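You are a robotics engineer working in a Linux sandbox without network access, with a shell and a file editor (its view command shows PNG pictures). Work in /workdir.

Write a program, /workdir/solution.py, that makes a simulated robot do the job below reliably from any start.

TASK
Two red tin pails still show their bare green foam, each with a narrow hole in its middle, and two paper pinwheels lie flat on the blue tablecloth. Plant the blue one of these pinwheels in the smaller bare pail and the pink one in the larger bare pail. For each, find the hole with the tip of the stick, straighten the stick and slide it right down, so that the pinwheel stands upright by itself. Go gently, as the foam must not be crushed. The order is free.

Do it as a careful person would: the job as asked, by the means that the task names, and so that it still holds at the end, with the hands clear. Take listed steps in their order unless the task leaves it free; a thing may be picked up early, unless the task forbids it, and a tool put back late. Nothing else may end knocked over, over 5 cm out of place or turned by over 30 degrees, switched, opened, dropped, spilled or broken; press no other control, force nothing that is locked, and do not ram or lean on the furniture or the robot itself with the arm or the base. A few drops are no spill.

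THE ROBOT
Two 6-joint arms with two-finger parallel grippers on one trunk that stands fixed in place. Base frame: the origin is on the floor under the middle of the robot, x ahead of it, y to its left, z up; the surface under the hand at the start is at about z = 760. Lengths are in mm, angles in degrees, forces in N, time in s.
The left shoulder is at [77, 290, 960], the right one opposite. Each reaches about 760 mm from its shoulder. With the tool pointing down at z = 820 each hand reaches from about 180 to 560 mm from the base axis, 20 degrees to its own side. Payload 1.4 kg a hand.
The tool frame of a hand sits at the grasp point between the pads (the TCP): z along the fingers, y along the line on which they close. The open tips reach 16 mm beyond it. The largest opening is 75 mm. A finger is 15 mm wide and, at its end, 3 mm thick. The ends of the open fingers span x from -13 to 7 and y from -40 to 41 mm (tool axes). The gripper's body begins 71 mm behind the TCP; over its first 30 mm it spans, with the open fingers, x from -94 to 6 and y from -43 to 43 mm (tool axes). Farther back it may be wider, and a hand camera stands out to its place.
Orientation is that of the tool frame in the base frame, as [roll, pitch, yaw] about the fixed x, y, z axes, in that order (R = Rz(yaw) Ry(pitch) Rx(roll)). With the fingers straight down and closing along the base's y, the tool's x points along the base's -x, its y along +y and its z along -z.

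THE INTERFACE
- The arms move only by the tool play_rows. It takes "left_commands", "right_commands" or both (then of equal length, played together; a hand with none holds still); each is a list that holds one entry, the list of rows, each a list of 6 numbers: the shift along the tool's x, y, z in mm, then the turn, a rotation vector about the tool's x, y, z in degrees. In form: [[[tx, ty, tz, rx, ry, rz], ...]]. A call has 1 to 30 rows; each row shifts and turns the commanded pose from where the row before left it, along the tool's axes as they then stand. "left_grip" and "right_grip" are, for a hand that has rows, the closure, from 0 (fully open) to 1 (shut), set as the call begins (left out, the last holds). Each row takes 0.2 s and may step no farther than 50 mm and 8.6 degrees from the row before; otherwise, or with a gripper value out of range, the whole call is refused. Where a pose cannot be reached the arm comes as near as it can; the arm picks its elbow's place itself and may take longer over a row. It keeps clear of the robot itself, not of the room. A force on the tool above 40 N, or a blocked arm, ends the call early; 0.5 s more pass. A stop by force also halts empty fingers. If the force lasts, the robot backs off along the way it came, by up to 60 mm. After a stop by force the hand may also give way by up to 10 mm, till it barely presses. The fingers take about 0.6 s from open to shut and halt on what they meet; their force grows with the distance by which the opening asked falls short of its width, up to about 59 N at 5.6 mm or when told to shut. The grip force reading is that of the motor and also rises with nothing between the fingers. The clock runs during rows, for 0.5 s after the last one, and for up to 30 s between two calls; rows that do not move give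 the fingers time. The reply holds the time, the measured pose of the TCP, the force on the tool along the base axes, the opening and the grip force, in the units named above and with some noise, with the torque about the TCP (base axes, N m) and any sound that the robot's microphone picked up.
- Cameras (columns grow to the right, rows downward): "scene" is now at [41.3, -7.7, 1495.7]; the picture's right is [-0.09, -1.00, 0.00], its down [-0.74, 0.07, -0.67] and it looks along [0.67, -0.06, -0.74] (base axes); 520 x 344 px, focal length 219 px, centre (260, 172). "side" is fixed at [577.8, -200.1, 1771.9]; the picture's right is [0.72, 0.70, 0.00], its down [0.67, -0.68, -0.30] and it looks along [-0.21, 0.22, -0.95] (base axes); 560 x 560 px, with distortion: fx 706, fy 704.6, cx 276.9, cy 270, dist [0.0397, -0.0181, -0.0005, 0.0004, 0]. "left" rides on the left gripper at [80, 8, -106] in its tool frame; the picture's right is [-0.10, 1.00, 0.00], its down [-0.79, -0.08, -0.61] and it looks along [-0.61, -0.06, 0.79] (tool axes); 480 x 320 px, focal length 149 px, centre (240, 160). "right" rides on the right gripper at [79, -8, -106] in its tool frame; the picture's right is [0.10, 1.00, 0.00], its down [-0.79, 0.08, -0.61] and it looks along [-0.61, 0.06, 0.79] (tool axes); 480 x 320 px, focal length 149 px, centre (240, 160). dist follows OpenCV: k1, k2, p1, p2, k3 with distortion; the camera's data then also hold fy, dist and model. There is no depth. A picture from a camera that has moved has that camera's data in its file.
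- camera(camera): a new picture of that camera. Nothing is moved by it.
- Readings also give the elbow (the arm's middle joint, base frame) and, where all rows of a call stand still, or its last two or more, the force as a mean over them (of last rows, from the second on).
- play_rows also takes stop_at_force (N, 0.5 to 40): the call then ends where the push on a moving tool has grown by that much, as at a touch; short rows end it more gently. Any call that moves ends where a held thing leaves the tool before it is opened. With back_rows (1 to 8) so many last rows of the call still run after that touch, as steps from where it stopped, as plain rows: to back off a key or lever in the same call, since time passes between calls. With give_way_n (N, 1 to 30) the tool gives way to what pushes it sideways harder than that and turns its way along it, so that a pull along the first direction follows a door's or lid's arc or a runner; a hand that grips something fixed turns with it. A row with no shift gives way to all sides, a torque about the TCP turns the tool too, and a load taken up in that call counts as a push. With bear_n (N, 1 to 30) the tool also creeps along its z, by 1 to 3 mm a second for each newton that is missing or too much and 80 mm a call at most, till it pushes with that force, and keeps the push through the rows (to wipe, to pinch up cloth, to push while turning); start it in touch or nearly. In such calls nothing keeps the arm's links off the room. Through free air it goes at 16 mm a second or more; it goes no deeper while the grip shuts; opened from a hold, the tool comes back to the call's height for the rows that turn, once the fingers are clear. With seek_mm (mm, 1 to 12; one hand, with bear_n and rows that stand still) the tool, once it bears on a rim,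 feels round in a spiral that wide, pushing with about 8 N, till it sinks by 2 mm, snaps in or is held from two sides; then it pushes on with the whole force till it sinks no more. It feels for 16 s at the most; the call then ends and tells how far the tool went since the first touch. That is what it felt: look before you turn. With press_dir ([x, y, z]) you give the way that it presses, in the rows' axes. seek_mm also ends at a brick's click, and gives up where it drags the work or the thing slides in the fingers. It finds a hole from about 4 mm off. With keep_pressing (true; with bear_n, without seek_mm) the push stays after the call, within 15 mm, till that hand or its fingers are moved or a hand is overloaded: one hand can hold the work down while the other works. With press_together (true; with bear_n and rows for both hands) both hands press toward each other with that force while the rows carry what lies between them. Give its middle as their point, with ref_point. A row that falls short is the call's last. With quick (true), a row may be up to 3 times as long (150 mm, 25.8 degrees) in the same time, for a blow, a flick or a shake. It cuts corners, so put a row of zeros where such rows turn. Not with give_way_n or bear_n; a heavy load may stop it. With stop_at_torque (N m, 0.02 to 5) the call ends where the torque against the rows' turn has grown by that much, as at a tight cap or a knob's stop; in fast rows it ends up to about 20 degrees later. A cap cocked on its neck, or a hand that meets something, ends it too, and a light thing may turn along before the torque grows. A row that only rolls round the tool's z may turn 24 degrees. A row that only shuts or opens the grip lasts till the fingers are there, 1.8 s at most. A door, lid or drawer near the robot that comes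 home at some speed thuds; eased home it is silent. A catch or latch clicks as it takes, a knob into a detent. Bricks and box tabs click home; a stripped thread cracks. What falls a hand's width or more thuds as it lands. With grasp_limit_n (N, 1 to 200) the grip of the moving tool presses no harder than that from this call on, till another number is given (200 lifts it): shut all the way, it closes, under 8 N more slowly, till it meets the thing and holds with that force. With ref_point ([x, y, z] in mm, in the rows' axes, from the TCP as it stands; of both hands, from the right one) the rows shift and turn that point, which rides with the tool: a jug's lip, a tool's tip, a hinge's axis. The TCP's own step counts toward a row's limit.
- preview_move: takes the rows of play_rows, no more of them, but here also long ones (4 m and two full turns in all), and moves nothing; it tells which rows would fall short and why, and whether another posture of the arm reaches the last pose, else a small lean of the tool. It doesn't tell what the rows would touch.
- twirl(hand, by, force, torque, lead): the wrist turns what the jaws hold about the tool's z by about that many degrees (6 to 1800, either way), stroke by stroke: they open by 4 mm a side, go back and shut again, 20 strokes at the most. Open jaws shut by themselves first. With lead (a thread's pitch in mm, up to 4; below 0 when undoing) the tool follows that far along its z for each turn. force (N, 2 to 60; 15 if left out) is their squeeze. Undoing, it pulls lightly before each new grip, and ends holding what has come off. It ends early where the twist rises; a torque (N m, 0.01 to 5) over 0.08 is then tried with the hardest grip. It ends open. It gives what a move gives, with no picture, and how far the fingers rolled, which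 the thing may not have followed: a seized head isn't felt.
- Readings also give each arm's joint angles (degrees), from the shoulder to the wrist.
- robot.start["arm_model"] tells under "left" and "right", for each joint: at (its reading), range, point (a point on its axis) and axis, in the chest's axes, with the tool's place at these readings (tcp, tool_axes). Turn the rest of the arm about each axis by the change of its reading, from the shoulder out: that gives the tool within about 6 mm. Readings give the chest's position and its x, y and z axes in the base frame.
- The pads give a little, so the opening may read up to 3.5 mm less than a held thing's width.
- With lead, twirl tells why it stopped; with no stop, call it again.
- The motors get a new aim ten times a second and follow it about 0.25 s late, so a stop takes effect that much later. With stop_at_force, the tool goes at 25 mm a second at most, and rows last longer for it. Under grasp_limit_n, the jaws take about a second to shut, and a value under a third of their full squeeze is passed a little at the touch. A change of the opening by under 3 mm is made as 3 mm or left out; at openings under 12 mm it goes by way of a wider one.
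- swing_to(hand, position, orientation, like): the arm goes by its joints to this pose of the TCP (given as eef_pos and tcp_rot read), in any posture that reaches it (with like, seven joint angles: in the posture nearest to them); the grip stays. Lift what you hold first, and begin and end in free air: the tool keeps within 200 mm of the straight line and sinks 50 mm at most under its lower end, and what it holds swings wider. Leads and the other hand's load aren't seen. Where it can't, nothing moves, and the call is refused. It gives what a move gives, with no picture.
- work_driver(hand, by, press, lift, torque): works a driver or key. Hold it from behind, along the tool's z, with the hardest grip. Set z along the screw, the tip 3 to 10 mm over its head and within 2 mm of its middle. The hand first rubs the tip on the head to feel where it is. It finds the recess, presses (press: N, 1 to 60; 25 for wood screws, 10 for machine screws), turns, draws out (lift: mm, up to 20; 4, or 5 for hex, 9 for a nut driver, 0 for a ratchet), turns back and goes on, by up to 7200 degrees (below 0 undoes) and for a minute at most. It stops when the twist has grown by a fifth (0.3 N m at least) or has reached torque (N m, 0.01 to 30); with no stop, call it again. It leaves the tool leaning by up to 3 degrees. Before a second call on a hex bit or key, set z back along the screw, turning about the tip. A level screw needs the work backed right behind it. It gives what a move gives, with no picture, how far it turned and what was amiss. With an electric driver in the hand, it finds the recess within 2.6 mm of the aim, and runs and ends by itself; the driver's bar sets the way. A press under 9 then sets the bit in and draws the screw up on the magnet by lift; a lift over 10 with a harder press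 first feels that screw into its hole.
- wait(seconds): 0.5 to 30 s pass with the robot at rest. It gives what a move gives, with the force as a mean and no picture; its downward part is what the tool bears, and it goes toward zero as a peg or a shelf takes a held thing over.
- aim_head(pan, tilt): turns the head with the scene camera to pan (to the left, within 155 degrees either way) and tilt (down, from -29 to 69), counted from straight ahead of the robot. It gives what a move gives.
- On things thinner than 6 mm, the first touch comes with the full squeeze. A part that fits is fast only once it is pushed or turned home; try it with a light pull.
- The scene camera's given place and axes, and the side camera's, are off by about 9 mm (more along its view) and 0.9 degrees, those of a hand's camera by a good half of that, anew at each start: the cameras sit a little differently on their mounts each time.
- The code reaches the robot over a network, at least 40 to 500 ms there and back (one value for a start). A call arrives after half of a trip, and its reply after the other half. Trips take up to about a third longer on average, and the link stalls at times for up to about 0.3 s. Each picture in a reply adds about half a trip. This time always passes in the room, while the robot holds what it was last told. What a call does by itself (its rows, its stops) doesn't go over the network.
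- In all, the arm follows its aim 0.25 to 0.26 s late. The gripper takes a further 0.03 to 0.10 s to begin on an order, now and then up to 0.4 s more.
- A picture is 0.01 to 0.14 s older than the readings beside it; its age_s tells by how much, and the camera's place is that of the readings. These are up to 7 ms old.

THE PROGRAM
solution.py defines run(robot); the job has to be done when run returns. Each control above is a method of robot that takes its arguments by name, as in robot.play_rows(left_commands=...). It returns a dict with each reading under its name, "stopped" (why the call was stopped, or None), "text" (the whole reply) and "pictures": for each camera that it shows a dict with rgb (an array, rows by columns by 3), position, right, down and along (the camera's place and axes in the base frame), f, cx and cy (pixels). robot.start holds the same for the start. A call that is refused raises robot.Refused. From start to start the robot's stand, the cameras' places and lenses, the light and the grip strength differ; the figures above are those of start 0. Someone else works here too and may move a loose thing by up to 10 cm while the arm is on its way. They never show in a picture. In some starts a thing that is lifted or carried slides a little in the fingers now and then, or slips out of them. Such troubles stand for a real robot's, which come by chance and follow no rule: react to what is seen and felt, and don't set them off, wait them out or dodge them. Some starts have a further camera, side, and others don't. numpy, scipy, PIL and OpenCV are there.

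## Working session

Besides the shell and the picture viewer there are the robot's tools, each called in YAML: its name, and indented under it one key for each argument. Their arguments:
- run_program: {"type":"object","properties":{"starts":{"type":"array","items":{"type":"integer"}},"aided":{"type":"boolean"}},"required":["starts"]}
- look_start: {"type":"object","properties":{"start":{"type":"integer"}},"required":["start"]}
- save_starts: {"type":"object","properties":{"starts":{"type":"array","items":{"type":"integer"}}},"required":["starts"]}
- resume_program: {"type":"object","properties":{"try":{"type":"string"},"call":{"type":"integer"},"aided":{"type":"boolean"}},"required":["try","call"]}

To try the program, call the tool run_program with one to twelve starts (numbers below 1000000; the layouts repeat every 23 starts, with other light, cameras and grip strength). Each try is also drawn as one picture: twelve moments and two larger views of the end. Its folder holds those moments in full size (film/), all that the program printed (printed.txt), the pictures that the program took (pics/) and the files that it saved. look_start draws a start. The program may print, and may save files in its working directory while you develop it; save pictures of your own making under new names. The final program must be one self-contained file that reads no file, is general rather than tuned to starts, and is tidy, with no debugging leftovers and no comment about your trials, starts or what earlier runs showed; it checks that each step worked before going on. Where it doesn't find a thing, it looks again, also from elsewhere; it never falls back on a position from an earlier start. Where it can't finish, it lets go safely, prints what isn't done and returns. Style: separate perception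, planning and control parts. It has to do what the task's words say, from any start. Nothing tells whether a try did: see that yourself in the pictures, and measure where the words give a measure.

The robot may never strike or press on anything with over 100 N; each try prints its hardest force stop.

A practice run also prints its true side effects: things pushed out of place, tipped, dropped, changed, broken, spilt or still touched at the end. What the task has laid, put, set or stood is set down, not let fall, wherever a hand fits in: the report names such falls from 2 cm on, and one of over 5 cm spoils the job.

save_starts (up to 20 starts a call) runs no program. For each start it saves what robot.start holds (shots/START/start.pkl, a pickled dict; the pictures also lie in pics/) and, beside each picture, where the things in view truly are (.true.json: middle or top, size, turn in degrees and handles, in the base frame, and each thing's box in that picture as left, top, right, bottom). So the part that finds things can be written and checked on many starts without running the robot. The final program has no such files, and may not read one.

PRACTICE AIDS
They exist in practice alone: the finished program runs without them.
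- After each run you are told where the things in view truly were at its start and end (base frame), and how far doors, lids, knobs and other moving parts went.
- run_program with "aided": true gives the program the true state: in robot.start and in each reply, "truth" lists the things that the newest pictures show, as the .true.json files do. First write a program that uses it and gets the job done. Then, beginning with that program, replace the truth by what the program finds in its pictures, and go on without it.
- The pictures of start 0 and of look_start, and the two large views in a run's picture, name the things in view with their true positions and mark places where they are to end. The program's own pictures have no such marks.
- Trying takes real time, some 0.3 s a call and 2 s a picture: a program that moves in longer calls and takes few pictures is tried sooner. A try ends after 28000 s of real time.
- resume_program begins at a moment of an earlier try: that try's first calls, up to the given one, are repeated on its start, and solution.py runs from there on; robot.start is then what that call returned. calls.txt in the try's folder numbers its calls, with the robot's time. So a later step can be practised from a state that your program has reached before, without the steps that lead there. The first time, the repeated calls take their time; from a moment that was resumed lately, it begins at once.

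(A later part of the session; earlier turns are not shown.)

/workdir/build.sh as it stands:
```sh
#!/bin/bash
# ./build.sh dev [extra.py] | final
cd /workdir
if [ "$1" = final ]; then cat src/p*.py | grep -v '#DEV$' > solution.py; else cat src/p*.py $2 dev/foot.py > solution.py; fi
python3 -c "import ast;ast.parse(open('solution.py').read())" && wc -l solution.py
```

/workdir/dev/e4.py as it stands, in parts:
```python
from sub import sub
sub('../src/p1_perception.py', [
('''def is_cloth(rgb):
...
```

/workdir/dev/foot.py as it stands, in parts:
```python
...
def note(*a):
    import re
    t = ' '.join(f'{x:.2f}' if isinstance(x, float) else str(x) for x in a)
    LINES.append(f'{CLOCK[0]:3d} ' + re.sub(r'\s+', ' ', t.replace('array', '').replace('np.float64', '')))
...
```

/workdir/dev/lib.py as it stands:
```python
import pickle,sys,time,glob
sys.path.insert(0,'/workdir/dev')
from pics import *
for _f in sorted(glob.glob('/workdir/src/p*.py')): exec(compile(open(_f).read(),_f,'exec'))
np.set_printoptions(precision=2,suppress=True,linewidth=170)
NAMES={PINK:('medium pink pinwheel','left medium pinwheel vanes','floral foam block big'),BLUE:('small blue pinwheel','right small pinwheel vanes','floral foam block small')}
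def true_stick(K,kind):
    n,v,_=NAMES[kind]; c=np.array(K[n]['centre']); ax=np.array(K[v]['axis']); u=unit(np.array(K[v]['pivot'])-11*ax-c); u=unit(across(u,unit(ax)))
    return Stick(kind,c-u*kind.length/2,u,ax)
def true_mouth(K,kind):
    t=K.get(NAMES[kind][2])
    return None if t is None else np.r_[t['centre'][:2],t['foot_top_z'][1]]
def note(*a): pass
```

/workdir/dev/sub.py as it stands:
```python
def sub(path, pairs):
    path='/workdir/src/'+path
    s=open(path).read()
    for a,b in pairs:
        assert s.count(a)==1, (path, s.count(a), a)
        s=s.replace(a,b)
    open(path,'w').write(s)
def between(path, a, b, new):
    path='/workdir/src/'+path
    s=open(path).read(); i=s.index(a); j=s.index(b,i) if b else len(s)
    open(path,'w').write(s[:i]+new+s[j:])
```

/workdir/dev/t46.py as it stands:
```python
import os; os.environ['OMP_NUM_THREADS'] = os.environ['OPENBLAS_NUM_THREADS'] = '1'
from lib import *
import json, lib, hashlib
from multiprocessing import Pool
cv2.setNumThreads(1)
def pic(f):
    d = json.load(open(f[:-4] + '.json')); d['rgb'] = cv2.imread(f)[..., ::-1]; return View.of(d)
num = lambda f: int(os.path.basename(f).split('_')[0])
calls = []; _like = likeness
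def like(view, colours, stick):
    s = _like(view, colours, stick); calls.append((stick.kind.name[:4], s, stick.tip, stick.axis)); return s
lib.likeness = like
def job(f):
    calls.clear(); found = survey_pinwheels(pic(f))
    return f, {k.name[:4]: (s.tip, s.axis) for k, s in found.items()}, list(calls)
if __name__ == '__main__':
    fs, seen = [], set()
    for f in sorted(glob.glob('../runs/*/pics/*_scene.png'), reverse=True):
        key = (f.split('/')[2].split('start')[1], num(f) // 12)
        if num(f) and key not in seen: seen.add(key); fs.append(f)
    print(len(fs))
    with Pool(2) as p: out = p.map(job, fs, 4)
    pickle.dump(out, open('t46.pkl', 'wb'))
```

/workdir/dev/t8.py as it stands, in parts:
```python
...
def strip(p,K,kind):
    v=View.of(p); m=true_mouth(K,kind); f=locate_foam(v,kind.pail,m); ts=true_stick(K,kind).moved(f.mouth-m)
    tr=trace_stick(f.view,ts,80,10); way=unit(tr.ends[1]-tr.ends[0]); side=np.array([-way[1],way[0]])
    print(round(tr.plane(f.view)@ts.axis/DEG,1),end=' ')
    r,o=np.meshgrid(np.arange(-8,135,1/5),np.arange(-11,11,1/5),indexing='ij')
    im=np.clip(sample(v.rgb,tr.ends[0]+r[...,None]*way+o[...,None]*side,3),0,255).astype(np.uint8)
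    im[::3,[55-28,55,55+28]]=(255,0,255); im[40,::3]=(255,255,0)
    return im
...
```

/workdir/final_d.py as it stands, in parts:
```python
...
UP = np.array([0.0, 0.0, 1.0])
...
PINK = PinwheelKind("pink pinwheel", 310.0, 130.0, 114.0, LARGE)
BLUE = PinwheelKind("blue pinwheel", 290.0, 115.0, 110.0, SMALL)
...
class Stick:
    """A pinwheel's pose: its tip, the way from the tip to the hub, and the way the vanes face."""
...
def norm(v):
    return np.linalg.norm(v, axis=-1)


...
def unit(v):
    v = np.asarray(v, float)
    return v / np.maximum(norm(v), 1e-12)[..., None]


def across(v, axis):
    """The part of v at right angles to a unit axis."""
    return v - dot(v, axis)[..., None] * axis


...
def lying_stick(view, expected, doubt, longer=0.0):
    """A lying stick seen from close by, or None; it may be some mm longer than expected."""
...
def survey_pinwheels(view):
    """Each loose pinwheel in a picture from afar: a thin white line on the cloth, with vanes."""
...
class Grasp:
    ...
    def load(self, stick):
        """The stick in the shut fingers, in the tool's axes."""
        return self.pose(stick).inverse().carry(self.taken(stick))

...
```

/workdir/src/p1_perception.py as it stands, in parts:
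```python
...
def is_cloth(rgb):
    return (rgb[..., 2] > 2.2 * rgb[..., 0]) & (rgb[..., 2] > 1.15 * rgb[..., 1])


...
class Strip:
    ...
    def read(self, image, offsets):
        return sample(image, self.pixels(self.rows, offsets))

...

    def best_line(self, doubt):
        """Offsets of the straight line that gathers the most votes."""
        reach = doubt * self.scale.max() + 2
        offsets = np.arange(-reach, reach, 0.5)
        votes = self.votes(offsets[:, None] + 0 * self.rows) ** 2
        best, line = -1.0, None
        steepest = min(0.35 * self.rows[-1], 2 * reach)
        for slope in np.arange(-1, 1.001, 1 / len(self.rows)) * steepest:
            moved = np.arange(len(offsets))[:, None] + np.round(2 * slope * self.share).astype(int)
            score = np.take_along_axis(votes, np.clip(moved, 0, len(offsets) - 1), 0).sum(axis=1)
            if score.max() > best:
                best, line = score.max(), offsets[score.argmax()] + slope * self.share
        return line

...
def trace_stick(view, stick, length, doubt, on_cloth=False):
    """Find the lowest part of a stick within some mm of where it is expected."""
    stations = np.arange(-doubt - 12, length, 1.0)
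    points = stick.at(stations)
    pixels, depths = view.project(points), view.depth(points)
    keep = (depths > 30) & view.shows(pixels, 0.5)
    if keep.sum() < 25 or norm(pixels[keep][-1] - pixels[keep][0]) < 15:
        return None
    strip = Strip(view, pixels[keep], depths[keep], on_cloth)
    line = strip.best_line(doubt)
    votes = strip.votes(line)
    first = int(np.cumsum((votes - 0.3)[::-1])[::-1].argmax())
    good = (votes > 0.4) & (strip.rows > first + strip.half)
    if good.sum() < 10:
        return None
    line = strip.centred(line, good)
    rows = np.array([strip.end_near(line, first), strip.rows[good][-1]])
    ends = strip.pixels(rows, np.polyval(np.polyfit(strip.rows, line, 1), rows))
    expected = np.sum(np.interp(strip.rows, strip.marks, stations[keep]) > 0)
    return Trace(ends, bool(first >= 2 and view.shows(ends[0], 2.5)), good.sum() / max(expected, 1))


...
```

View /workdir/m.png

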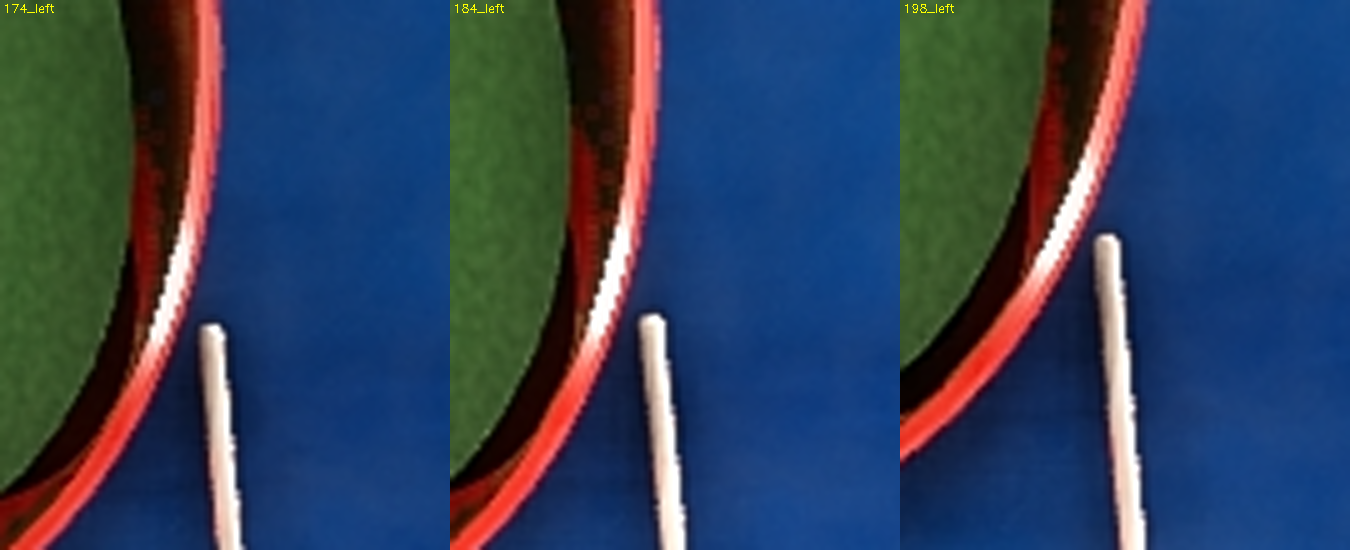

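```bash
cd /workdir/dev && grep -l lying_stick *.py; cat > t64.py <<'E'
# collect: for every head survey followed by hand pictures, the chain of lying_stick calls
from t46 import *
def chain(arg):
    scene, hands = arg
    found = survey_pinwheels(pic(scene)); kind = PINK if 'left' in hands[0] else BLUE
    if kind not in found: return None
    return scene, hands, kind.name, found[kind].tip, found[kind].axis
if __name__ == '__main__':
    jobs = []
    for d in sorted(glob.glob('../runs/0[34]*_start*')):
        if d[8:11] < '032' or d[8:11] in ('042',): continue
        fs = [f for f in sorted(glob.glob(d + '/pics/*.png'), key=num) if num(f)]
        for i, f in enumerate(fs):
            if 'scene' in f and i + 1 < len(fs) and 'scene' not in fs[i + 1]:
                side = fs[i + 1].split('_')[-1]; hands = []
                for g in fs[i + 1:i + 4]:
                    if not g.endswith(side): break
                    hands.append(g)
                jobs.append((f, hands))
    print(len(jobs))
    with Pool(2) as p: out = [o for o in p.map(chain, jobs, 4) if o]
    pickle.dump(out, open('t64.pkl', 'wb')); print(len(out))
E
time python3 t64.py
cat > t65.py <<'E'
from t46 import *
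def run(arg):
    scene, hands, name, tip, axis = arg; kind = PINK if name[0] == 'p' else BLUE
    stick = Stick(kind, tip, axis, unit(across(-UP, axis))); out = []
    for h, (doubt, longer) in zip(hands, ((65, 40), (25, 0), (15, 0))):
        seen = lying_stick(pic(h), stick, doubt, longer)
        out.append((h, None if seen is None else seen.tip, None if seen is None else (seen.tip - stick.tip) @ stick.axis))
        if seen is None: break
        stick = seen
    return out
if __name__ == '__main__':
    with Pool(2) as p: out = p.map(run, pickle.load(open('t64.pkl', 'rb')), 4)
    pickle.dump(out, open(sys.argv[1], 'wb'))
    for o in out:
        if any(t is None or abs(d) > (30, 12, 9)[i] for i, (h, t, d) in enumerate(o)): print(o[0][0][8:], [None if t is None else round(float(d)) for h, t, d in o])
E
time python3 t65.py base.pkl
```

```text
e41.py
t24.py
t63.py
232
227
032_start2002/pics/010_left.png [-37, 3, -1]
036_start3108/pics/011_left.png [-36, -14, 4]
038_start4207/pics/012_left.png [-30, 0, 0]
038_start4212/pics/131_right.png [-32, 3, 1]
039_start5060/pics/012_left.png [-35, 2, 1]
039_start5067/pics/010_left.png [-44, 8, -3]
040_start5070/pics/011_left.png [6, -13, -4]
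041_start6216/pics/011_left.png [-40, 3, 2]
044_start7300/pics/174_left.png [None]
044_start7300/pics/184_left.png [-60, 59]
044_start7300/pics/198_left.png [-59, 30]
044_start7303/pics/011_left.png [-41, 5, 1]
real	3m34.165s
user	6m41.118s
sys	0m13.038s

real	0m25.505s
user	0m47.640s
sys	0m1.637s
```

```bash
cd /workdir && python3 - <<'E'
import sys; sys.path.insert(0,'dev')
from sub import sub
sub('p1_perception.py', [("""    first = int(np.cumsum((votes - 0.3)[::-1])[::-1].argmax())
""", """    gain = votes - 0.3 - 8 * strip.gaps(line)
    first = int(np.cumsum(gain[::-1])[::-1].argmax())
"""), ("""    def best_line(self, doubt):
""", """    def gaps(self, line):
        \"\"\"The rows in which bare cloth shows on a line, so that no stick can lie along it.\"\"\"
        rgb = self.read(self.view.rgb, line + np.array([[-1.0], [0.0], [1.0]]))
        return self.on_cloth & np.all(is_cloth(rgb) & (rgb[..., 2] > 50), axis=0)

    def best_line(self, doubt):
""")])
E
cd dev && python3 t65.py new.pkl && python3 - <<'E'
import pickle, numpy as np
a,b=pickle.load(open('base.pkl','rb')),pickle.load(open('new.pkl','rb'))
for x,y in zip(a,b):
    for (h,t,d),(_,u,e) in zip(x,y):
        if (t is None)!=(u is None) or t is not None and np.linalg.norm(t-u)>0.5: print('diff',h[8:],t,u)
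E
```

```text
032_start2002/pics/010_left.png [-37, 3, -1]
036_start3108/pics/011_left.png [-36, -14, 4]
038_start4207/pics/012_left.png [-30, 0, 0]
038_start4212/pics/131_right.png [-32, 3, 1]
039_start5060/pics/012_left.png [-35, 2, 1]
039_start5067/pics/010_left.png [-44, 8, -3]
040_start5070/pics/011_left.png [6, -13, -4]
041_start6216/pics/011_left.png [-40, 3, 2]
044_start7303/pics/011_left.png [-41, 5, 1]
diff 044_start7300/pics/174_left.png None [447.46182674 103.60963503 764.        ]
diff 044_start7300/pics/184_left.png [448.49859576  42.84945916 764.        ] [447.05009199 102.56562354 764.        ]
diff 044_start7300/pics/198_left.png [447.40528574  68.86189589 764.        ] [446.38192647 102.83226804 764.        ]
```

```bash
cd /workdir && ./build.sh dev && cd dev && cp t46.pkl t46_base.pkl && (nohup python3 t46.py > t46.out 2>&1 &) ; sleep 1
```

```text
1688 solution.py
```

run_program:
  starts: [7309,7311,7304]
  aided: true

```text
start 7309: the program ran to its end; ended at 273 s after 199 calls; force stops 0; side effects: none; picture: runs/045_start7309/film.png
truly, at the start (base frame, mm): small blue pinwheel middle [432.0, -240.0, 793.0], turned 5.0 degrees; medium pink pinwheel middle [485.0, 251.0, 797.0], turned -172.0 degrees; right small pinwheel vanes middle [443.0, -372.0, 790.0], turned to 7.3 degrees (shut 0.0, open 360.0); floral foam block middle [580.0, 90.0, 818.0], turned -88.0 degrees; medium tin pail middle [580.0, 90.0, 831.0], turned -90.0 degrees; left medium pinwheel vanes middle [465.0, 392.0, 793.0], turned to 9.2 degrees (shut 0.0, open 360.0); left medium pail handle middle [628.0, 90.0, 828.0], turned to -0.0 degrees (shut 0.0, open 276.0); side plate middle [480.0, -740.0, 770.0], turned -90.0 degrees
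truly, at the end (base frame, mm): small blue pinwheel middle [599.0, -175.0, 930.0], turned 139.0 degrees; medium pink pinwheel middle [580.0, 91.0, 940.0], turned 72.0 degrees
truly, parts that move: right small pinwheel vanes turns from 0 (shut) to 360 (open) degrees: 7.3 at the start, 5 to 11.4 on the way, 11.4 at the end; left medium pinwheel vanes turns from 0 (shut) to 360 (open) degrees: 9.2 at the start, 1.4 to 10.3 on the way, 1.4 at the end; left medium pail handle turns from 0 (shut) to 276 (open) degrees: -0 at the start, -0 to -0 on the way, -0 at the end; right small pail handle turns from 0 (shut) to 266 (open) degrees: -0 at the start, -0 to -0 on the way, -0 at the end

start 7311: the program ran to its end; ended at 325 s after 213 calls; force stops 0; side effects: none; picture: runs/045_start7311/film.png
truly, at the start (base frame, mm): small blue pinwheel middle [432.0, -240.0, 793.0], turned 5.0 degrees; medium pink pinwheel middle [485.0, 251.0, 797.0], turned -172.0 degrees; right small pinwheel vanes middle [443.0, -372.0, 790.0], turned to 7.3 degrees (shut 0.0, open 360.0); floral foam block middle [580.0, 90.0, 818.0], turned -88.0 degrees; medium tin pail middle [580.0, 90.0, 831.0], turned -90.0 degrees; left medium pail handle middle [628.0, 90.0, 828.0], turned to -0.0 degrees (shut 0.0, open 276.0); left medium pinwheel vanes middle [465.0, 392.0, 793.0], turned to 9.2 degrees (shut 0.0, open 360.0); side plate middle [480.0, -740.0, 770.0], turned -90.0 degrees
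truly, at the end (base frame, mm): small blue pinwheel middle [603.0, -174.0, 930.0], turned 111.0 degrees; medium pink pinwheel middle [583.0, 91.0, 940.0], turned 58.0 degrees
truly, parts that move: right small pinwheel vanes turns from 0 (shut) to 360 (open) degrees: 7.3 at the start, 5.6 to 10 on the way, 7.4 at the end; left medium pail handle turns from 0 (shut) to 276 (open) degrees: -0 at the start, -0 to -0 on the way, -0 at the end; left medium pinwheel vanes turns from 0 (shut) to 360 (open) degrees: 9.2 at the start, 7.6 to 9.2 on the way, 8 at the end; right small pail handle turns from 0 (shut) to 266 (open) degrees: -0 at the start, -0 to -0 on the way, -0 at the end

start 7304: the program ran to its end; ended at 466 s after 333 calls; force stops 0; side effects: none; picture: runs/045_start7304/film.png
truly, at the start (base frame, mm): small blue pinwheel middle [432.0, -240.0, 793.0], turned 5.0 degrees; medium pink pinwheel middle [485.0, 251.0, 797.0], turned -172.0 degrees; right small pinwheel vanes middle [443.0, -372.0, 790.0], turned to 7.3 degrees (shut 0.0, open 360.0); floral foam block middle [580.0, 90.0, 818.0], turned -88.0 degrees; medium tin pail middle [580.0, 90.0, 831.0], turned -90.0 degrees; left medium pinwheel vanes middle [465.0, 392.0, 793.0], turned to 9.2 degrees (shut 0.0, open 360.0); left medium pail handle middle [628.0, 90.0, 828.0], turned to -0.0 degrees (shut 0.0, open 276.0); side plate middle [480.0, -740.0, 770.0], turned -90.0 degrees
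truly, at the end (base frame, mm): small blue pinwheel middle [597.0, -173.0, 930.0], turned 104.0 degrees; medium pink pinwheel middle [586.0, 86.0, 940.0], turned 55.0 degrees
truly, parts that move: right small pinwheel vanes turns from 0 (shut) to 360 (open) degrees: 7.3 at the start, 5.7 to 18.5 on the way, 18.5 at the end; left medium pinwheel vanes turns from 0 (shut) to 360 (open) degrees: 9.2 at the start, 5.4 to 10.5 on the way, 5.4 at the end; left medium pail handle turns from 0 (shut) to 276 (open) degrees: -0 at the start, -0 to -0 on the way, -0 at the end; right small pail handle turns from 0 (shut) to 266 (open) degrees: -0 at the start, -0 to -0 on the way, -0 at the end
```

```bash
cd /workdir && grep "sight\|ENTER\|lean\|TROUBLE\|DONE\|press\|watch" runs/045_start7304/notes.txt | cut -c1-150 | awk '!/press/ || 1' | head -90; cat dev/t46.out
```

```text
 41 watch 4.43 [19.25]
 43 sight [-104.3 109.99 72.64] [6.31 1.73] T [-107. 110.3 74.5] [ 4.8 -0.1] m[580. 90. 872.] 0
 46 sight [-38.08 46.47 49.85] [-0.1 -0.97] T [-39.9 44.9 51.2] [-1.5 -2.2] m[580. 90. 872.] 0
 49 sight [-6.97 8.59 28.79] [-1.81 -2.67] T [-5.6 10.4 28.2] [-1.6 -2.4] m[580. 90. 872.] 0
 49 lean [ 5.73 -1.67 56.98] [0. 0.]
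 60 sight [-4.13 -0.78 20.35] [ 6.23 -0.88] T [-3.3 -0.6 21.1] [ 6.8 -1.3] m[580. 90. 872.] 0
 68 sight [-2.07 2.63 7.34] [ 5.81 -1.43] T [-1.5 2.4 6.9] [ 6.1 -1.3] m[580. 90. 872.] 0
 72 press [-1.01 1.04 -0.11] lag 3.07 [ 6.4 -1.8 2.3]
 73 press [-0.48 1.5 -0.72] lag 4.66 [ 3.2 -0.8 3.6]
 74 press [ 0.38 0.65 -0.93] lag 6.65 [ 3.3 -0.6 3.3]
 75 press [ 0.85 1.18 -1.44] lag 8.34 [ 3.4 -1. 2.7]
 76 press [ 1.12 1.43 -1.65] lag 10.33 [2.1 0.4 4. ]
 77 press [ 2.27 1.17 -1.97] lag 12.21 [ 3.6 -0.6 4.1]
 77 ENTER False [ 2.27 1.17 -1.97]
 80 sight [-3.18 3.49 28.89] [ 5.15 -0.83] T [-3.3 2.6 30.9] [ 6. -1.3] m[583. 89. 872.] 0
 80 lean [ 5.75 -1.6 56.98] [-0.44 -0.67]
 91 sight [-3.96 2.26 23.64] [ 6.2 -2.54] T [-3.3 1.1 25.2] [ 6.8 -2.3] m[583. 89. 872.] 0
 98 sight [-1.83 0.3 10.22] [ 5.84 -2.17] T [-0.7 -0.4 10. ] [ 6.2 -2.1] m[583. 89. 872.] 0
102 press [-1.77 -0.3 0.31] lag 3.20 [1.7 0.2 0.9]
103 press [-0.87 -0.06 -0.51] lag 4.57 [ 2.8 -1. 1.9]
104 press [-0.85 -1.15 -3.62] lag 3.66 [ 6.2 -0.8 2.3]
105 press [-1.13 -0.57 -5.31] lag 4.17 [1. 1. 2.5]
106 press [-1.18 -0.66 -7.02] lag 4.66 [ 0.7 -0.8 1.8]
106 ENTER True [-1.18 -0.66 -7.02]
136 DONE pink pinwheel True T [ 0.1 0.4 -87. ] [ 0.3 -0.5] m[585. 87. 872.] 0
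172 watch 3.18 [15.86]
174 sight [-134.79 -33.85 91.85] [-0.5 -5.23] T [-139.8 -36.7 96. ] [-1.3 -6.4] m[ 600. -175. 855.] 0
176 sight [-53.73 -19.27 51.5 ] [-0.25 -0.28] T [-58.6 -20.7 55.1] [-1.3 -1.7] m[ 600. -175. 855.] 0
179 sight [-14.9 -8.07 29.89] [-0.43 -0.89] T [-14.6 -8.9 29. ] [-1. -0.8] m[ 600. -175. 855.] 0
179 lean [ 5.85 1.18 56.98] [0. 0.]
193 sight [-0.96 0.56 19.06] [5.53 1.32] T [-1.3 0.4 18.7] [5.7 1. ] m[ 600. -175. 855.] 0
199 sight [-1.9 1.22 5.52] [5.66 0.97] T [-2.3 0.4 4.7] [5.7 1. ] m[ 600. -175. 855.] 0
202 press [-0.36 1.51 -0.3 ] lag 7.02 [-3.6 -0.6 0.9]
203 press [ 0.85 1.22 -0.61] lag 8.91 [-0.1 0.3 2.5]
204 press [ 1.93 0.97 -1.12] lag 10.59 [1.8 0.1 2.5]
205 press [ 3.68 1.16 -1.23] lag 12.69 [4.9 1.1 4.1]
205 ENTER False [ 3.68 1.16 -1.23]
208 sight [-7.03 -0.67 20.05] [6.94 1.26] T [-6.3 -0.5 19.1] [6.8 1. ] m[ 602. -175. 855.] 0
208 lean [ 5.83 1.25 56.98] [-0.74 -0.68]
222 sight [-2.49 -0.97 20.89] [5.59 1.15] T [-2.2 0.8 20.6] [5.2 0.5] m[ 602. -175. 855.] 0
231 sight [-2.49 -2.89 7.35] [5.74 1.39] T [-2.9 -3.8 6.7] [5.5 1.5] m[ 602. -175. 855.] 0
235 press [ 0.05 -1.42 0.02] lag 8.65 [0.8 0.6 1.7]
236 press [ 1.83 -1.37 -0.63] lag 10.20 [ 1. -0.1 2.6]
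237 press [ 3.28 -1.3 -0.83] lag 12.20 [ 2. -0.5 3.4]
238 press [ 4.52 -1.08 -1.43] lag 13.80 [0.9 0.4 3.1]
238 ENTER False [ 4.52 -1.08 -1.43]
241 sight [-6.45 -3.55 18.67] [7.03 1.71] T [-6. -4. 18.1] [6.7 1.6] m[ 604. -174. 855.] 0
241 lean [ 5.84 1.25 56.98] [-1.64 -0.04]
256 sight [-3.95 -1.75 22.22] [5.33 1.04] T [-3.7 -2.7 21.6] [5. 1.1] m[ 604. -174. 855.] 0
263 sight [-4.27 -1.24 8.17] [5.66 1.19] T [-4.1 -0.3 7.6] [5.2 0.5] m[ 604. -174. 855.] 0
267 press [-4.34 0.03 -0.27] lag 6.01 [-0.4 -0.1 1.3]
268 press [-3.15 0. -0.14] lag 8.34 [-0.5 0.6 1.9]
269 press [-1.61 0.14 -0.45] lag 10.23 [ 0.8 -0.7 2.9]
270 press [-0.3 -0.18 -1.25] lag 11.62 [-0.1 -0.8 2.4]
271 press [ 0.64 -0.27 -1.73] lag 13.35 [-0.5 -0.2 4. ]
272 press [ 1.14 -0.43 -2.46] lag 14.82 [ 0.3 -0.1 3.6]
273 press [ 2.01 -0.39 -2.93] lag 16.54 [ 0. -0.1 4.6]
274 press [ 2.66 0.71 -3.5 ] lag 18.17 [-4.5 -1.7 4.1]
274 ENTER False [ 2.66 0.71 -3.5 ]
277 sight [-1.57 -0.66 12.1 ] [7.53 1.37] T [-0.5 -1.8 10.2] [7.3 1.5] m[ 597. -175. 855.] 0
277 lean [ 5.83 1.27 56.98] [-0.76 0.04]
292 sight [-2.29 -0.31 22.16] [5.49 1.1 ] T [-1.8 -0.5 21.6] [5.1 1. ] m[ 597. -175. 855.] 0
300 sight [-2.28 -0.06 8.56] [5.53 1.34] T [-0.7 0.2 7.6] [5. 1.1] m[ 597. -175. 855.] 0
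303 press [-2.65 0.85 0.36] lag 5.59 [0.6 0.7 1.5]
304 press [-1.31 1.04 0.05] lag 7.47 [ 1.5 -0.7 1.8]
305 press [-0.62 0.96 0.01] lag 9.64 [-0.8 -1. 2.2]
306 press [ 0.93 1.28 -0.54] lag 11.29 [ 0.8 -1. 2.7]
307 press [ 0.56 0.65 -3.94] lag 10.09 [0.4 0.4 2.7]
308 press [-1.44 0.97 -7.89] lag 8.34 [ 0.1 -0.6 2.2]
308 ENTER True [-1.44 0.97 -7.89]
330 DONE blue pinwheel True T [ -0.8 -0.8 -70. ] [1.1 0.3] m[ 595. -173. 855.] 0
431
```

```bash
cd /workdir/dev && while pgrep -f t46.py >/dev/null; do sleep 5; done; python3 - <<'E'
import pickle, numpy as np
np.set_printoptions(precision=2, suppress=True, linewidth=170)
a={f:(x,c) for f,x,c in pickle.load(open('t46_base.pkl','rb'))}; b={f:(x,c) for f,x,c in pickle.load(open('t46.pkl','rb'))}
n=0
for f in a:
  if f in b:
    n+=1
    for k in ('pink','blue'):
        x,y=a[f][0].get(k),b[f][0].get(k)
        if (x is None)!=(y is None) or x is not None and np.linalg.norm(x[0]-y[0])>5: print(f[8:],k,x and x[0],y and y[0])
print(n)
E
python3 t47.py | grep "missing\|true"
```

```text
041_start6217/pics/432_scene.png blue [630.89 183.26 764.  ] None
041_start6210/pics/306_scene.png blue [503.48 170.52 764.  ] [871.22  16.94 764.  ]
023_start8/pics/238_scene.png blue [604.25 169.19 764.  ] None
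023_start4/pics/279_scene.png pink [540.36 148.28 764.  ] [544.15 110.99 764.  ]
009_start3/pics/091_scene.png pink [435.35 149.1  764.  ] [435.26  98.02 764.  ]
394
pink true [1.25 1.31 1.37 1.4 ] false [0.4  1.08 1.24]
blue true [1.2 1.3 1.4 1.4] false [0.57 0.78 1.07]
```

```bash
cd /workdir && ./build.sh final && cp solution.py final_e.py && awk 'length>100' solution.py | wc -l; grep -c "note(\|truth\|DEV\|open(" solution.py
```

```text
1603 solution.py
0
0
```

run_program:
  starts: [8280,8281,8282,8283,8284,8285,8286,8287,8288,8289,8290,8291]

```text
start 8280: the program ran to its end; ended at 333 s after 203 calls; force stops 0; side effects: none; picture: runs/046_start8280/film.png
truly, at the start (base frame, mm): small blue pinwheel middle [382.0, -240.0, 793.0], turned 5.0 degrees; medium pink pinwheel middle [435.0, 251.0, 797.0], turned -172.0 degrees; medium left foam hole top [530.0, 90.0, 785.0], turned -88.0 degrees; right small pinwheel vanes middle [393.0, -372.0, 790.0], turned to 7.3 degrees (shut 0.0, open 360.0); floral foam block middle [530.0, 90.0, 818.0], turned -88.0 degrees; floral foam block middle [550.0, -175.0, 810.0], turned -90.0 degrees; medium tin pail middle [530.0, 90.0, 831.0], turned -90.0 degrees; small tin pail middle [550.0, -175.0, 823.0], turned -90.0 degrees; right small pail handle middle [591.0, -175.0, 827.0], turned to -0.0 degrees (shut 0.0, open 266.0); left medium pail handle middle [578.0, 90.0, 828.0], turned to -0.0 degrees (shut 0.0, open 276.0); left medium pinwheel vanes middle [415.0, 392.0, 793.0], turned to 9.2 degrees (shut 0.0, open 360.0)
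truly, at the end (base frame, mm): small blue pinwheel middle [551.0, -175.0, 930.0], turned 149.0 degrees; medium pink pinwheel middle [533.0, 88.0, 940.0], turned 59.0 degrees; right small pinwheel vanes middle [566.0, -151.0, 1059.0], turned to 11.3 degrees (shut 0.0, open 360.0); side plate middle [430.0, -740.0, 770.0], turned -90.0 degrees; side plate middle [430.0, 740.0, 770.0], turned -90.0 degrees; floral foam block middle [550.0, -177.0, 810.0], turned -89.0 degrees; small tin pail middle [550.0, -175.0, 823.0], turned -90.0 degrees
truly, parts that move: right small pinwheel vanes turns from 0 (shut) to 360 (open) degrees: 7.3 at the start, 4.6 to 11.8 on the way, 11.3 at the end; right small pail handle turns from 0 (shut) to 266 (open) degrees: -0 at the start, -0 to -0 on the way, -0 at the end; left medium pail handle turns from 0 (shut) to 276 (open) degrees: -0 at the start, -0 to -0 on the way, -0 at the end; left medium pinwheel vanes turns from 0 (shut) to 360 (open) degrees: 9.2 at the start, 9.2 to 10.1 on the way, 9.5 at the end

start 8281: the program ran to its end; ended at 511 s after 388 calls; force stops 0; side effects: none; picture: runs/046_start8281/film.png
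truly, at the start (base frame, mm): small blue pinwheel middle [482.0, -240.0, 793.0], turned 5.0 degrees; medium pink pinwheel middle [535.0, 251.0, 797.0], turned -172.0 degrees; right small pinwheel vanes middle [493.0, -372.0, 790.0], turned to 7.3 degrees (shut 0.0, open 360.0); floral foam block middle [630.0, 90.0, 818.0], turned -88.0 degrees; medium tin pail middle [630.0, 90.0, 831.0], turned -90.0 degrees
truly, at the end (base frame, mm): small blue pinwheel middle [651.0, -175.0, 930.0], turned 130.0 degrees; medium pink pinwheel middle [637.0, 88.0, 940.0], turned 76.0 degrees
truly, parts that move: right small pinwheel vanes turns from 0 (shut) to 360 (open) degrees: 7.3 at the start, 5.1 to 10.8 on the way, 6.2 at the end; left medium pinwheel vanes turns from 0 (shut) to 360 (open) degrees: 9.2 at the start, 6.4 to 9.8 on the way, 8 at the end; left medium pail handle turns from 0 (shut) to 276 (open) degrees: -0 at the start, -0 to -0 on the way, -0 at the end; right small pail handle turns from 0 (shut) to 266 (open) degrees: -0 at the start, -0 to -0 on the way, -0 at the end

start 8282: the program ran to its end; ended at 462 s after 373 calls; force stops 0; side effects: none; picture: runs/046_start8282/film.png
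truly, at the start (base frame, mm): small blue pinwheel middle [432.0, -240.0, 793.0], turned 5.0 degrees; medium pink pinwheel middle [485.0, 251.0, 797.0], turned -172.0 degrees; right small pinwheel vanes middle [443.0, -372.0, 790.0], turned to 7.3 degrees (shut 0.0, open 360.0); floral foam block middle [580.0, 90.0, 818.0], turned -88.0 degrees; medium tin pail middle [580.0, 90.0, 831.0], turned -90.0 degrees; left medium pail handle middle [628.0, 90.0, 828.0], turned to -0.0 degrees (shut 0.0, open 276.0); left medium pinwheel vanes middle [465.0, 392.0, 793.0], turned to 9.2 degrees (shut 0.0, open 360.0); side plate middle [480.0, -740.0, 770.0], turned -90.0 degrees
truly, at the end (base frame, mm): small blue pinwheel middle [601.0, -169.0, 930.0], turned 140.0 degrees; medium pink pinwheel middle [580.0, 90.0, 940.0], turned 57.0 degrees
truly, parts that move: right small pinwheel vanes turns from 0 (shut) to 360 (open) degrees: 7.3 at the start, 7.3 to 12.4 on the way, 12.4 at the end; left medium pail handle turns from 0 (shut) to 276 (open) degrees: -0 at the start, -0 to -0 on the way, -0 at the end; left medium pinwheel vanes turns from 0 (shut) to 360 (open) degrees: 9.2 at the start, 2.8 to 9.2 on the way, 2.8 at the end; right small pail handle turns from 0 (shut) to 266 (open) degrees: -0 at the start, -0 to -0 on the way, -0 at the end

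start 8283: the program ran to its end; ended at 280 s after 193 calls; force stops 0; side effects: none; picture: runs/046_start8283/film.png
truly, at the start (base frame, mm): small blue pinwheel middle [382.0, -240.0, 793.0], turned 5.0 degrees; small right foam hole top [550.0, -175.0, 785.0], turned -90.0 degrees; medium pink pinwheel middle [435.0, 251.0, 797.0], turned -172.0 degrees; right small pinwheel vanes middle [393.0, -372.0, 790.0], turned to 7.3 degrees (shut 0.0, open 360.0); floral foam block middle [550.0, -175.0, 810.0], turned -90.0 degrees; small tin pail middle [550.0, -175.0, 823.0], turned -90.0 degrees; right small pail handle middle [591.0, -175.0, 827.0], turned to -0.0 degrees (shut 0.0, open 266.0); floral foam block middle [530.0, 90.0, 818.0], turned -88.0 degrees; medium tin pail middle [530.0, 90.0, 831.0], turned -90.0 degrees; left medium pail handle middle [578.0, 90.0, 828.0], turned to -0.0 degrees (shut 0.0, open 276.0); left medium pinwheel vanes middle [415.0, 392.0, 793.0], turned to 9.2 degrees (shut 0.0, open 360.0)
truly, at the end (base frame, mm): small blue pinwheel middle [552.0, -177.0, 930.0], turned 154.0 degrees; small right foam hole top [552.0, -178.0, 785.0], turned -90.0 degrees; medium pink pinwheel middle [533.0, 91.0, 940.0], turned 46.0 degrees; right small pinwheel vanes middle [564.0, -153.0, 1060.0], turned to 6.8 degrees (shut 0.0, open 360.0); side plate middle [430.0, 740.0, 770.0], turned -90.0 degrees; side plate middle [430.0, -740.0, 770.0], turned -90.0 degrees; floral foam block middle [552.0, -178.0, 810.0], turned -90.0 degrees; small tin pail middle [550.0, -175.0, 823.0], turned -90.0 degrees
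truly, parts that move: right small pinwheel vanes turns from 0 (shut) to 360 (open) degrees: 7.3 at the start, 6.8 to 7.3 on the way, 6.8 at the end; right small pail handle turns from 0 (shut) to 266 (open) degrees: -0 at the start, -0 to -0 on the way, -0 at the end; left medium pail handle turns from 0 (shut) to 276 (open) degrees: -0 at the start, -0 to -0 on the way, -0 at the end; left medium pinwheel vanes turns from 0 (shut) to 360 (open) degrees: 9.2 at the start, 7.8 to 9.2 on the way, 7.8 at the end

start 8284: the program ran to its end; ended at 305 s after 208 calls; force stops 0; side effects: none; picture: runs/046_start8284/film.png
truly, at the start (base frame, mm): small blue pinwheel middle [482.0, -240.0, 793.0], turned 5.0 degrees; medium pink pinwheel middle [535.0, 251.0, 797.0], turned -172.0 degrees; right small pinwheel vanes middle [493.0, -372.0, 790.0], turned to 7.3 degrees (shut 0.0, open 360.0); floral foam block middle [630.0, 90.0, 818.0], turned -88.0 degrees; medium tin pail middle [630.0, 90.0, 831.0], turned -90.0 degrees
truly, at the end (base frame, mm): small blue pinwheel middle [646.0, -177.0, 930.0], turned 88.0 degrees; medium pink pinwheel middle [630.0, 90.0, 940.0], turned 74.0 degrees
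truly, parts that move: right small pinwheel vanes turns from 0 (shut) to 360 (open) degrees: 7.3 at the start, 7.3 to 19 on the way, 18.8 at the end; left medium pinwheel vanes turns from 0 (shut) to 360 (open) degrees: 9.2 at the start, 7 to 9.6 on the way, 9 at the end; left medium pail handle turns from 0 (shut) to 276 (open) degrees: -0 at the start, -0 to -0 on the way, -0 at the end; right small pail handle turns from 0 (shut) to 266 (open) degrees: -0 at the start, -0 to -0 on the way, -0 at the end

start 8285: the program ran to its end; ended at 544 s after 365 calls; force stops 0; side effects: none; picture: runs/046_start8285/film.png
truly, at the start (base frame, mm): small blue pinwheel middle [432.0, -240.0, 793.0], turned 5.0 degrees; medium pink pinwheel middle [485.0, 251.0, 797.0], turned -172.0 degrees; right small pinwheel vanes middle [443.0, -372.0, 790.0], turned to 7.3 degrees (shut 0.0, open 360.0); floral foam block middle [580.0, 90.0, 818.0], turned -88.0 degrees; medium tin pail middle [580.0, 90.0, 831.0], turned -90.0 degrees; left medium pinwheel vanes middle [465.0, 393.0, 793.0], turned to 9.2 degrees (shut 0.0, open 360.0); left medium pail handle middle [628.0, 90.0, 828.0], turned to -0.0 degrees (shut 0.0, open 276.0); side plate middle [480.0, -740.0, 770.0], turned -90.0 degrees
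truly, at the end (base frame, mm): small blue pinwheel middle [607.0, -172.0, 930.0], turned 129.0 degrees; small right foam hole top [605.0, -173.0, 785.0], turned -90.0 degrees; medium pink pinwheel middle [581.0, 89.0, 940.0], turned 56.0 degrees; side plate middle [480.0, -740.0, 770.0], turned -90.0 degrees
truly, parts that move: right small pinwheel vanes turns from 0 (shut) to 360 (open) degrees: 7.3 at the start, 7.3 to 9.8 on the way, 9.7 at the end; left medium pinwheel vanes turns from 0 (shut) to 360 (open) degrees: 9.2 at the start, 8.7 to 10.1 on the way, 8.7 at the end; left medium pail handle turns from 0 (shut) to 276 (open) degrees: -0 at the start, -0 to -0 on the way, -0 at the end; right small pail handle turns from 0 (shut) to 266 (open) degrees: -0 at the start, -0 to -0 on the way, -0 at the end

start 8286: the program ran to its end; ended at 279 s after 195 calls; force stops 0; side effects: none; picture: runs/046_start8286/film.png
truly, at the start (base frame, mm): small blue pinwheel middle [382.0, -240.0, 793.0], turned 5.0 degrees; medium pink pinwheel middle [435.0, 251.0, 797.0], turned -172.0 degrees; right small pinwheel vanes middle [393.0, -372.0, 790.0], turned to 7.3 degrees (shut 0.0, open 360.0); floral foam block middle [530.0, 90.0, 818.0], turned -88.0 degrees; medium tin pail middle [530.0, 90.0, 831.0], turned -90.0 degrees; left medium pail handle middle [578.0, 90.0, 828.0], turned to -0.0 degrees (shut 0.0, open 276.0); side plate middle [430.0, -740.0, 770.0], turned -90.0 degrees; left medium pinwheel vanes middle [415.0, 392.0, 793.0], turned to 9.2 degrees (shut 0.0, open 360.0); floral foam block middle [550.0, -175.0, 810.0], turned -90.0 degrees; small tin pail middle [550.0, -175.0, 823.0], turned -90.0 degrees
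truly, at the end (base frame, mm): small blue pinwheel middle [551.0, -175.0, 930.0], turned 148.0 degrees; medium pink pinwheel middle [532.0, 90.0, 940.0], turned 64.0 degrees; right small pinwheel vanes middle [566.0, -152.0, 1059.0], turned to 11.3 degrees (shut 0.0, open 360.0); side plate middle [430.0, -740.0, 770.0], turned -90.0 degrees; side plate middle [430.0, 740.0, 770.0], turned -90.0 degrees; floral foam block middle [550.0, -175.0, 810.0], turned -88.0 degrees; small tin pail middle [550.0, -175.0, 823.0], turned -90.0 degrees
truly, parts that move: right small pinwheel vanes turns from 0 (shut) to 360 (open) degrees: 7.3 at the start, 7.3 to 11.4 on the way, 11.3 at the end; left medium pail handle turns from 0 (shut) to 276 (open) degrees: -0 at the start, -0 to -0 on the way, -0 at the end; left medium pinwheel vanes turns from 0 (shut) to 360 (open) degrees: 9.2 at the start, 6.5 to 9.2 on the way, 6.7 at the end; right small pail handle turns from 0 (shut) to 266 (open) degrees: -0 at the start, -0 to -0 on the way, -0 at the end

start 8287: the program ran to its end; ended at 435 s after 317 calls; force stops 0; side effects: none; picture: runs/046_start8287/film.png
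truly, at the start (base frame, mm): small blue pinwheel middle [482.0, -240.0, 793.0], turned 5.0 degrees; small right foam hole top [650.0, -175.0, 785.0], turned -90.0 degrees; medium pink pinwheel middle [535.0, 251.0, 797.0], turned -172.0 degrees; right small pinwheel vanes middle [493.0, -372.0, 790.0], turned to 7.3 degrees (shut 0.0, open 360.0); floral foam block middle [630.0, 90.0, 818.0], turned -88.0 degrees; medium tin pail middle [630.0, 90.0, 831.0], turned -90.0 degrees; left medium pinwheel vanes middle [515.0, 392.0, 793.0], turned to 9.2 degrees (shut 0.0, open 360.0); floral foam block middle [650.0, -175.0, 810.0], turned -90.0 degrees; small tin pail middle [650.0, -175.0, 823.0], turned -90.0 degrees; left medium pail handle middle [678.0, 90.0, 828.0], turned to -0.0 degrees (shut 0.0, open 276.0); right small pail handle middle [691.0, -175.0, 827.0], turned to -0.0 degrees (shut 0.0, open 266.0)
truly, at the end (base frame, mm): small blue pinwheel middle [650.0, -176.0, 930.0], turned 119.0 degrees; small right foam hole top [650.0, -176.0, 785.0], turned -90.0 degrees; medium pink pinwheel middle [635.0, 88.0, 940.0], turned 84.0 degrees
truly, parts that move: right small pinwheel vanes turns from 0 (shut) to 360 (open) degrees: 7.3 at the start, 6.9 to 12.6 on the way, 12.5 at the end; left medium pinwheel vanes turns from 0 (shut) to 360 (open) degrees: 9.2 at the start, 3.3 to 10 on the way, 6.1 at the end; left medium pail handle turns from 0 (shut) to 276 (open) degrees: -0 at the start, -0 to -0 on the way, -0 at the end; right small pail handle turns from 0 (shut) to 266 (open) degrees: -0 at the start, -0 to -0 on the way, -0 at the end

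start 8288: the program ran to its end; ended at 396 s after 336 calls; force stops 0; side effects: none; picture: runs/046_start8288/film.png
truly, at the start (base frame, mm): small blue pinwheel middle [432.0, -240.0, 793.0], turned 5.0 degrees; medium pink pinwheel middle [485.0, 251.0, 797.0], turned -172.0 degrees; medium left foam hole top [580.0, 90.0, 785.0], turned -88.0 degrees; right small pinwheel vanes middle [443.0, -372.0, 790.0], turned to 7.3 degrees (shut 0.0, open 360.0); floral foam block middle [580.0, 90.0, 818.0], turned -88.0 degrees; medium tin pail middle [580.0, 90.0, 831.0], turned -90.0 degrees; left medium pinwheel vanes middle [465.0, 392.0, 793.0], turned to 9.2 degrees (shut 0.0, open 360.0); left medium pail handle middle [628.0, 90.0, 828.0], turned to -0.0 degrees (shut 0.0, open 276.0); side plate middle [480.0, -740.0, 770.0], turned -90.0 degrees
truly, at the end (base frame, mm): small blue pinwheel middle [605.0, -174.0, 930.0], turned 106.0 degrees; medium pink pinwheel middle [585.0, 86.0, 940.0], turned 59.0 degrees
truly, parts that move: right small pinwheel vanes turns from 0 (shut) to 360 (open) degrees: 7.3 at the start, 4 to 16.8 on the way, 16.8 at the end; left medium pinwheel vanes turns from 0 (shut) to 360 (open) degrees: 9.2 at the start, 5.6 to 9.2 on the way, 5.7 at the end; left medium pail handle turns from 0 (shut) to 276 (open) degrees: -0 at the start, -0 to -0 on the way, -0 at the end; right small pail handle turns from 0 (shut) to 266 (open) degrees: -0 at the start, -0 to -0 on the way, -0 at the end

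start 8289: the program ran to its end; ended at 269 s after 192 calls; force stops 0; side effects: none; picture: runs/046_start8289/film.png
truly, at the start (base frame, mm): small blue pinwheel middle [382.0, -240.0, 793.0], turned 5.0 degrees; small right foam hole top [550.0, -175.0, 785.0], turned -90.0 degrees; medium pink pinwheel middle [435.0, 251.0, 797.0], turned -172.0 degrees; right small pinwheel vanes middle [393.0, -372.0, 790.0], turned to 7.3 degrees (shut 0.0, open 360.0); floral foam block middle [550.0, -175.0, 810.0], turned -90.0 degrees; small tin pail middle [550.0, -175.0, 823.0], turned -90.0 degrees; floral foam block middle [530.0, 90.0, 818.0], turned -88.0 degrees; medium tin pail middle [530.0, 90.0, 831.0], turned -90.0 degrees; right small pail handle middle [591.0, -175.0, 827.0], turned to -0.0 degrees (shut 0.0, open 266.0); left medium pail handle middle [578.0, 90.0, 828.0], turned to -0.0 degrees (shut 0.0, open 276.0); left medium pinwheel vanes middle [415.0, 392.0, 793.0], turned to 9.2 degrees (shut 0.0, open 360.0)
truly, at the end (base frame, mm): small blue pinwheel middle [549.0, -176.0, 930.0], turned 145.0 degrees; medium pink pinwheel middle [532.0, 88.0, 940.0], turned 46.0 degrees; side plate middle [430.0, -740.0, 770.0], turned -90.0 degrees; right small pinwheel vanes middle [565.0, -153.0, 1059.0], turned to 11.2 degrees (shut 0.0, open 360.0); side plate middle [430.0, 740.0, 770.0], turned -90.0 degrees; floral foam block middle [548.0, -177.0, 810.0], turned -87.0 degrees; small tin pail middle [550.0, -175.0, 823.0], turned -90.0 degrees
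truly, parts that move: right small pinwheel vanes turns from 0 (shut) to 360 (open) degrees: 7.3 at the start, 7.3 to 11.3 on the way, 11.2 at the end; right small pail handle turns from 0 (shut) to 266 (open) degrees: -0 at the start, -0 to -0 on the way, -0 at the end; left medium pail handle turns from 0 (shut) to 276 (open) degrees: -0 at the start, -0 to -0 on the way, -0 at the end; left medium pinwheel vanes turns from 0 (shut) to 360 (open) degrees: 9.2 at the start, 7.7 to 9.3 on the way, 7.7 at the end

start 8290: the program ran to its end; ended at 375 s after 268 calls; force stops 0; side effects: none; picture: runs/046_start8290/film.png
truly, at the start (base frame, mm): small blue pinwheel middle [482.0, -240.0, 793.0], turned 5.0 degrees; medium pink pinwheel middle [535.0, 251.0, 797.0], turned -172.0 degrees; right small pinwheel vanes middle [493.0, -372.0, 790.0], turned to 7.3 degrees (shut 0.0, open 360.0); floral foam block middle [630.0, 90.0, 818.0], turned -88.0 degrees; medium tin pail middle [630.0, 90.0, 831.0], turned -90.0 degrees
truly, at the end (base frame, mm): small blue pinwheel middle [650.0, -175.0, 930.0], turned 100.0 degrees; medium pink pinwheel middle [630.0, 90.0, 940.0], turned 52.0 degrees
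truly, parts that move: right small pinwheel vanes turns from 0 (shut) to 360 (open) degrees: 7.3 at the start, 5.6 to 11.7 on the way, 8.2 at the end; left medium pinwheel vanes turns from 0 (shut) to 360 (open) degrees: 9.2 at the start, 4.5 to 17.5 on the way, 14.1 at the end; left medium pail handle turns from 0 (shut) to 276 (open) degrees: -0 at the start, -0 to -0 on the way, -0 at the end; right small pail handle turns from 0 (shut) to 266 (open) degrees: -0 at the start, -0 to -0 on the way, -0 at the end

start 8291: the program ran to its end; ended at 280 s after 205 calls; force stops 0; side effects: none; picture: runs/046_start8291/film.png
truly, at the start (base frame, mm): small blue pinwheel middle [432.0, -240.0, 793.0], turned 5.0 degrees; small right foam hole top [600.0, -175.0, 785.0], turned -90.0 degrees; medium pink pinwheel middle [485.0, 251.0, 797.0], turned -172.0 degrees; right small pinwheel vanes middle [443.0, -372.0, 790.0], turned to 7.3 degrees (shut 0.0, open 360.0); floral foam block middle [580.0, 90.0, 818.0], turned -88.0 degrees; medium tin pail middle [580.0, 90.0, 831.0], turned -90.0 degrees; left medium pail handle middle [628.0, 90.0, 828.0], turned to -0.0 degrees (shut 0.0, open 276.0); side plate middle [480.0, -740.0, 770.0], turned -90.0 degrees; left medium pinwheel vanes middle [465.0, 392.0, 793.0], turned to 9.2 degrees (shut 0.0, open 360.0)
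truly, at the end (base frame, mm): small blue pinwheel middle [601.0, -173.0, 930.0], turned 141.0 degrees; small right foam hole top [599.0, -175.0, 785.0], turned -89.0 degrees; medium pink pinwheel middle [580.0, 89.0, 940.0], turned 56.0 degrees
truly, parts that move: right small pinwheel vanes turns from 0 (shut) to 360 (open) degrees: 7.3 at the start, 6 to 15.7 on the way, 15.7 at the end; left medium pail handle turns from 0 (shut) to 276 (open) degrees: -0 at the start, -0 to -0 on the way, -0 at the end; left medium pinwheel vanes turns from 0 (shut) to 360 (open) degrees: 9.2 at the start, 2.3 to 9.9 on the way, 2.3 at the end; right small pail handle turns from 0 (shut) to 266 (open) degrees: -0 at the start, -0 to -0 on the way, -0 at the end
```

```bash
cd /workdir && for s in $(seq 8280 8291); do d=runs/046_start$s; echo "$s printed: $(wc -c < $d/printed.txt) $(ls $d/pics | grep png | grep -v '^000' | sed 's/.*_//; s/.png//; s/left/l/; s/right/r/; s/scene/ S/' | tr -d '\n')"; done; ls runs/046_start8281/film | tr '\n' ' '; python3 - <<'E'
import cv2, numpy as np
ims=[cv2.imread(f'runs/046_start{s}/film.png')[400:600, 960:1280] for s in range(8280,8292)]
ims=[cv2.resize(i,None,fx=1.5,fy=1.5,interpolation=cv2.INTER_CUBIC) for i in ims]
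cv2.imwrite('m.png', np.vstack([np.hstack(ims[i:i+4]) for i in (0,4,8)]))
E
```

```text
8280 printed: 0  Slllllllllrlllrlrlrrr Srrrrrrrlrrrlrlrlll
8281 printed: 0  Slllllllrlllrlrlrlrlrlrlrlrlrlrlrlrlrlrlrlrlrlrlr Sllrlllrlrlrrr Srrrrrrrrrlrrrlrlrlll
8282 printed: 0  Slllllllllrlllrlrlrrr Srrrrrrrlrrrlrlrlrlrlrlrlrlrlrlrlrlrlrlrlrlrlrlll
8283 printed: 0  Slllllllrlllrlrlrrr Srrrrrrrrrlrrrlrlrlll
8284 printed: 0  Slllllllllrlllrlrlrrr Srrrrrrrlrrrlrlrlll
8285 printed: 0  Slllllllrlllrlrlrrr Srrrrrrrlrrrlrlrlrlrlrlrlrlrlrlrlrlrlrlrlrlrlrlll
8286 printed: 0  Slllllllllrlllrlrlrrr Srrrrrrrrrlrrrlrlrlll
8287 printed: 0  Slllllllllrlllrlrlrlrlrlrlrlrlrlrlrlrlrlrlrrr Srrrrrrrlrrrlrlrlll
8288 printed: 0  Slllllllrlllrlrlrlrlrlrlrlrlrrr Srrrrrrrrrlrrrlrlrlrlrlrlrlrlrlll
8289 printed: 0  Slllllllrlllrlrlrrr Srrrrrrrlrrrlrlrlll
8290 printed: 0  Slllll Srrrrrrrrrlrrrlrlrlll Slllllllllrlllrlrlrrr
8291 printed: 0  Slllllllllrlllrlrlrrr Srrrrrrrrrlrrrlrlrlll
00_0s.png 01_25s.png 02_58s.png 03_84s.png 04_108s.png 05_133s.png 06_175s.png 07_217s.png 08_262s.png 09_327s.png 10_430s.png 11_511s.png 
```

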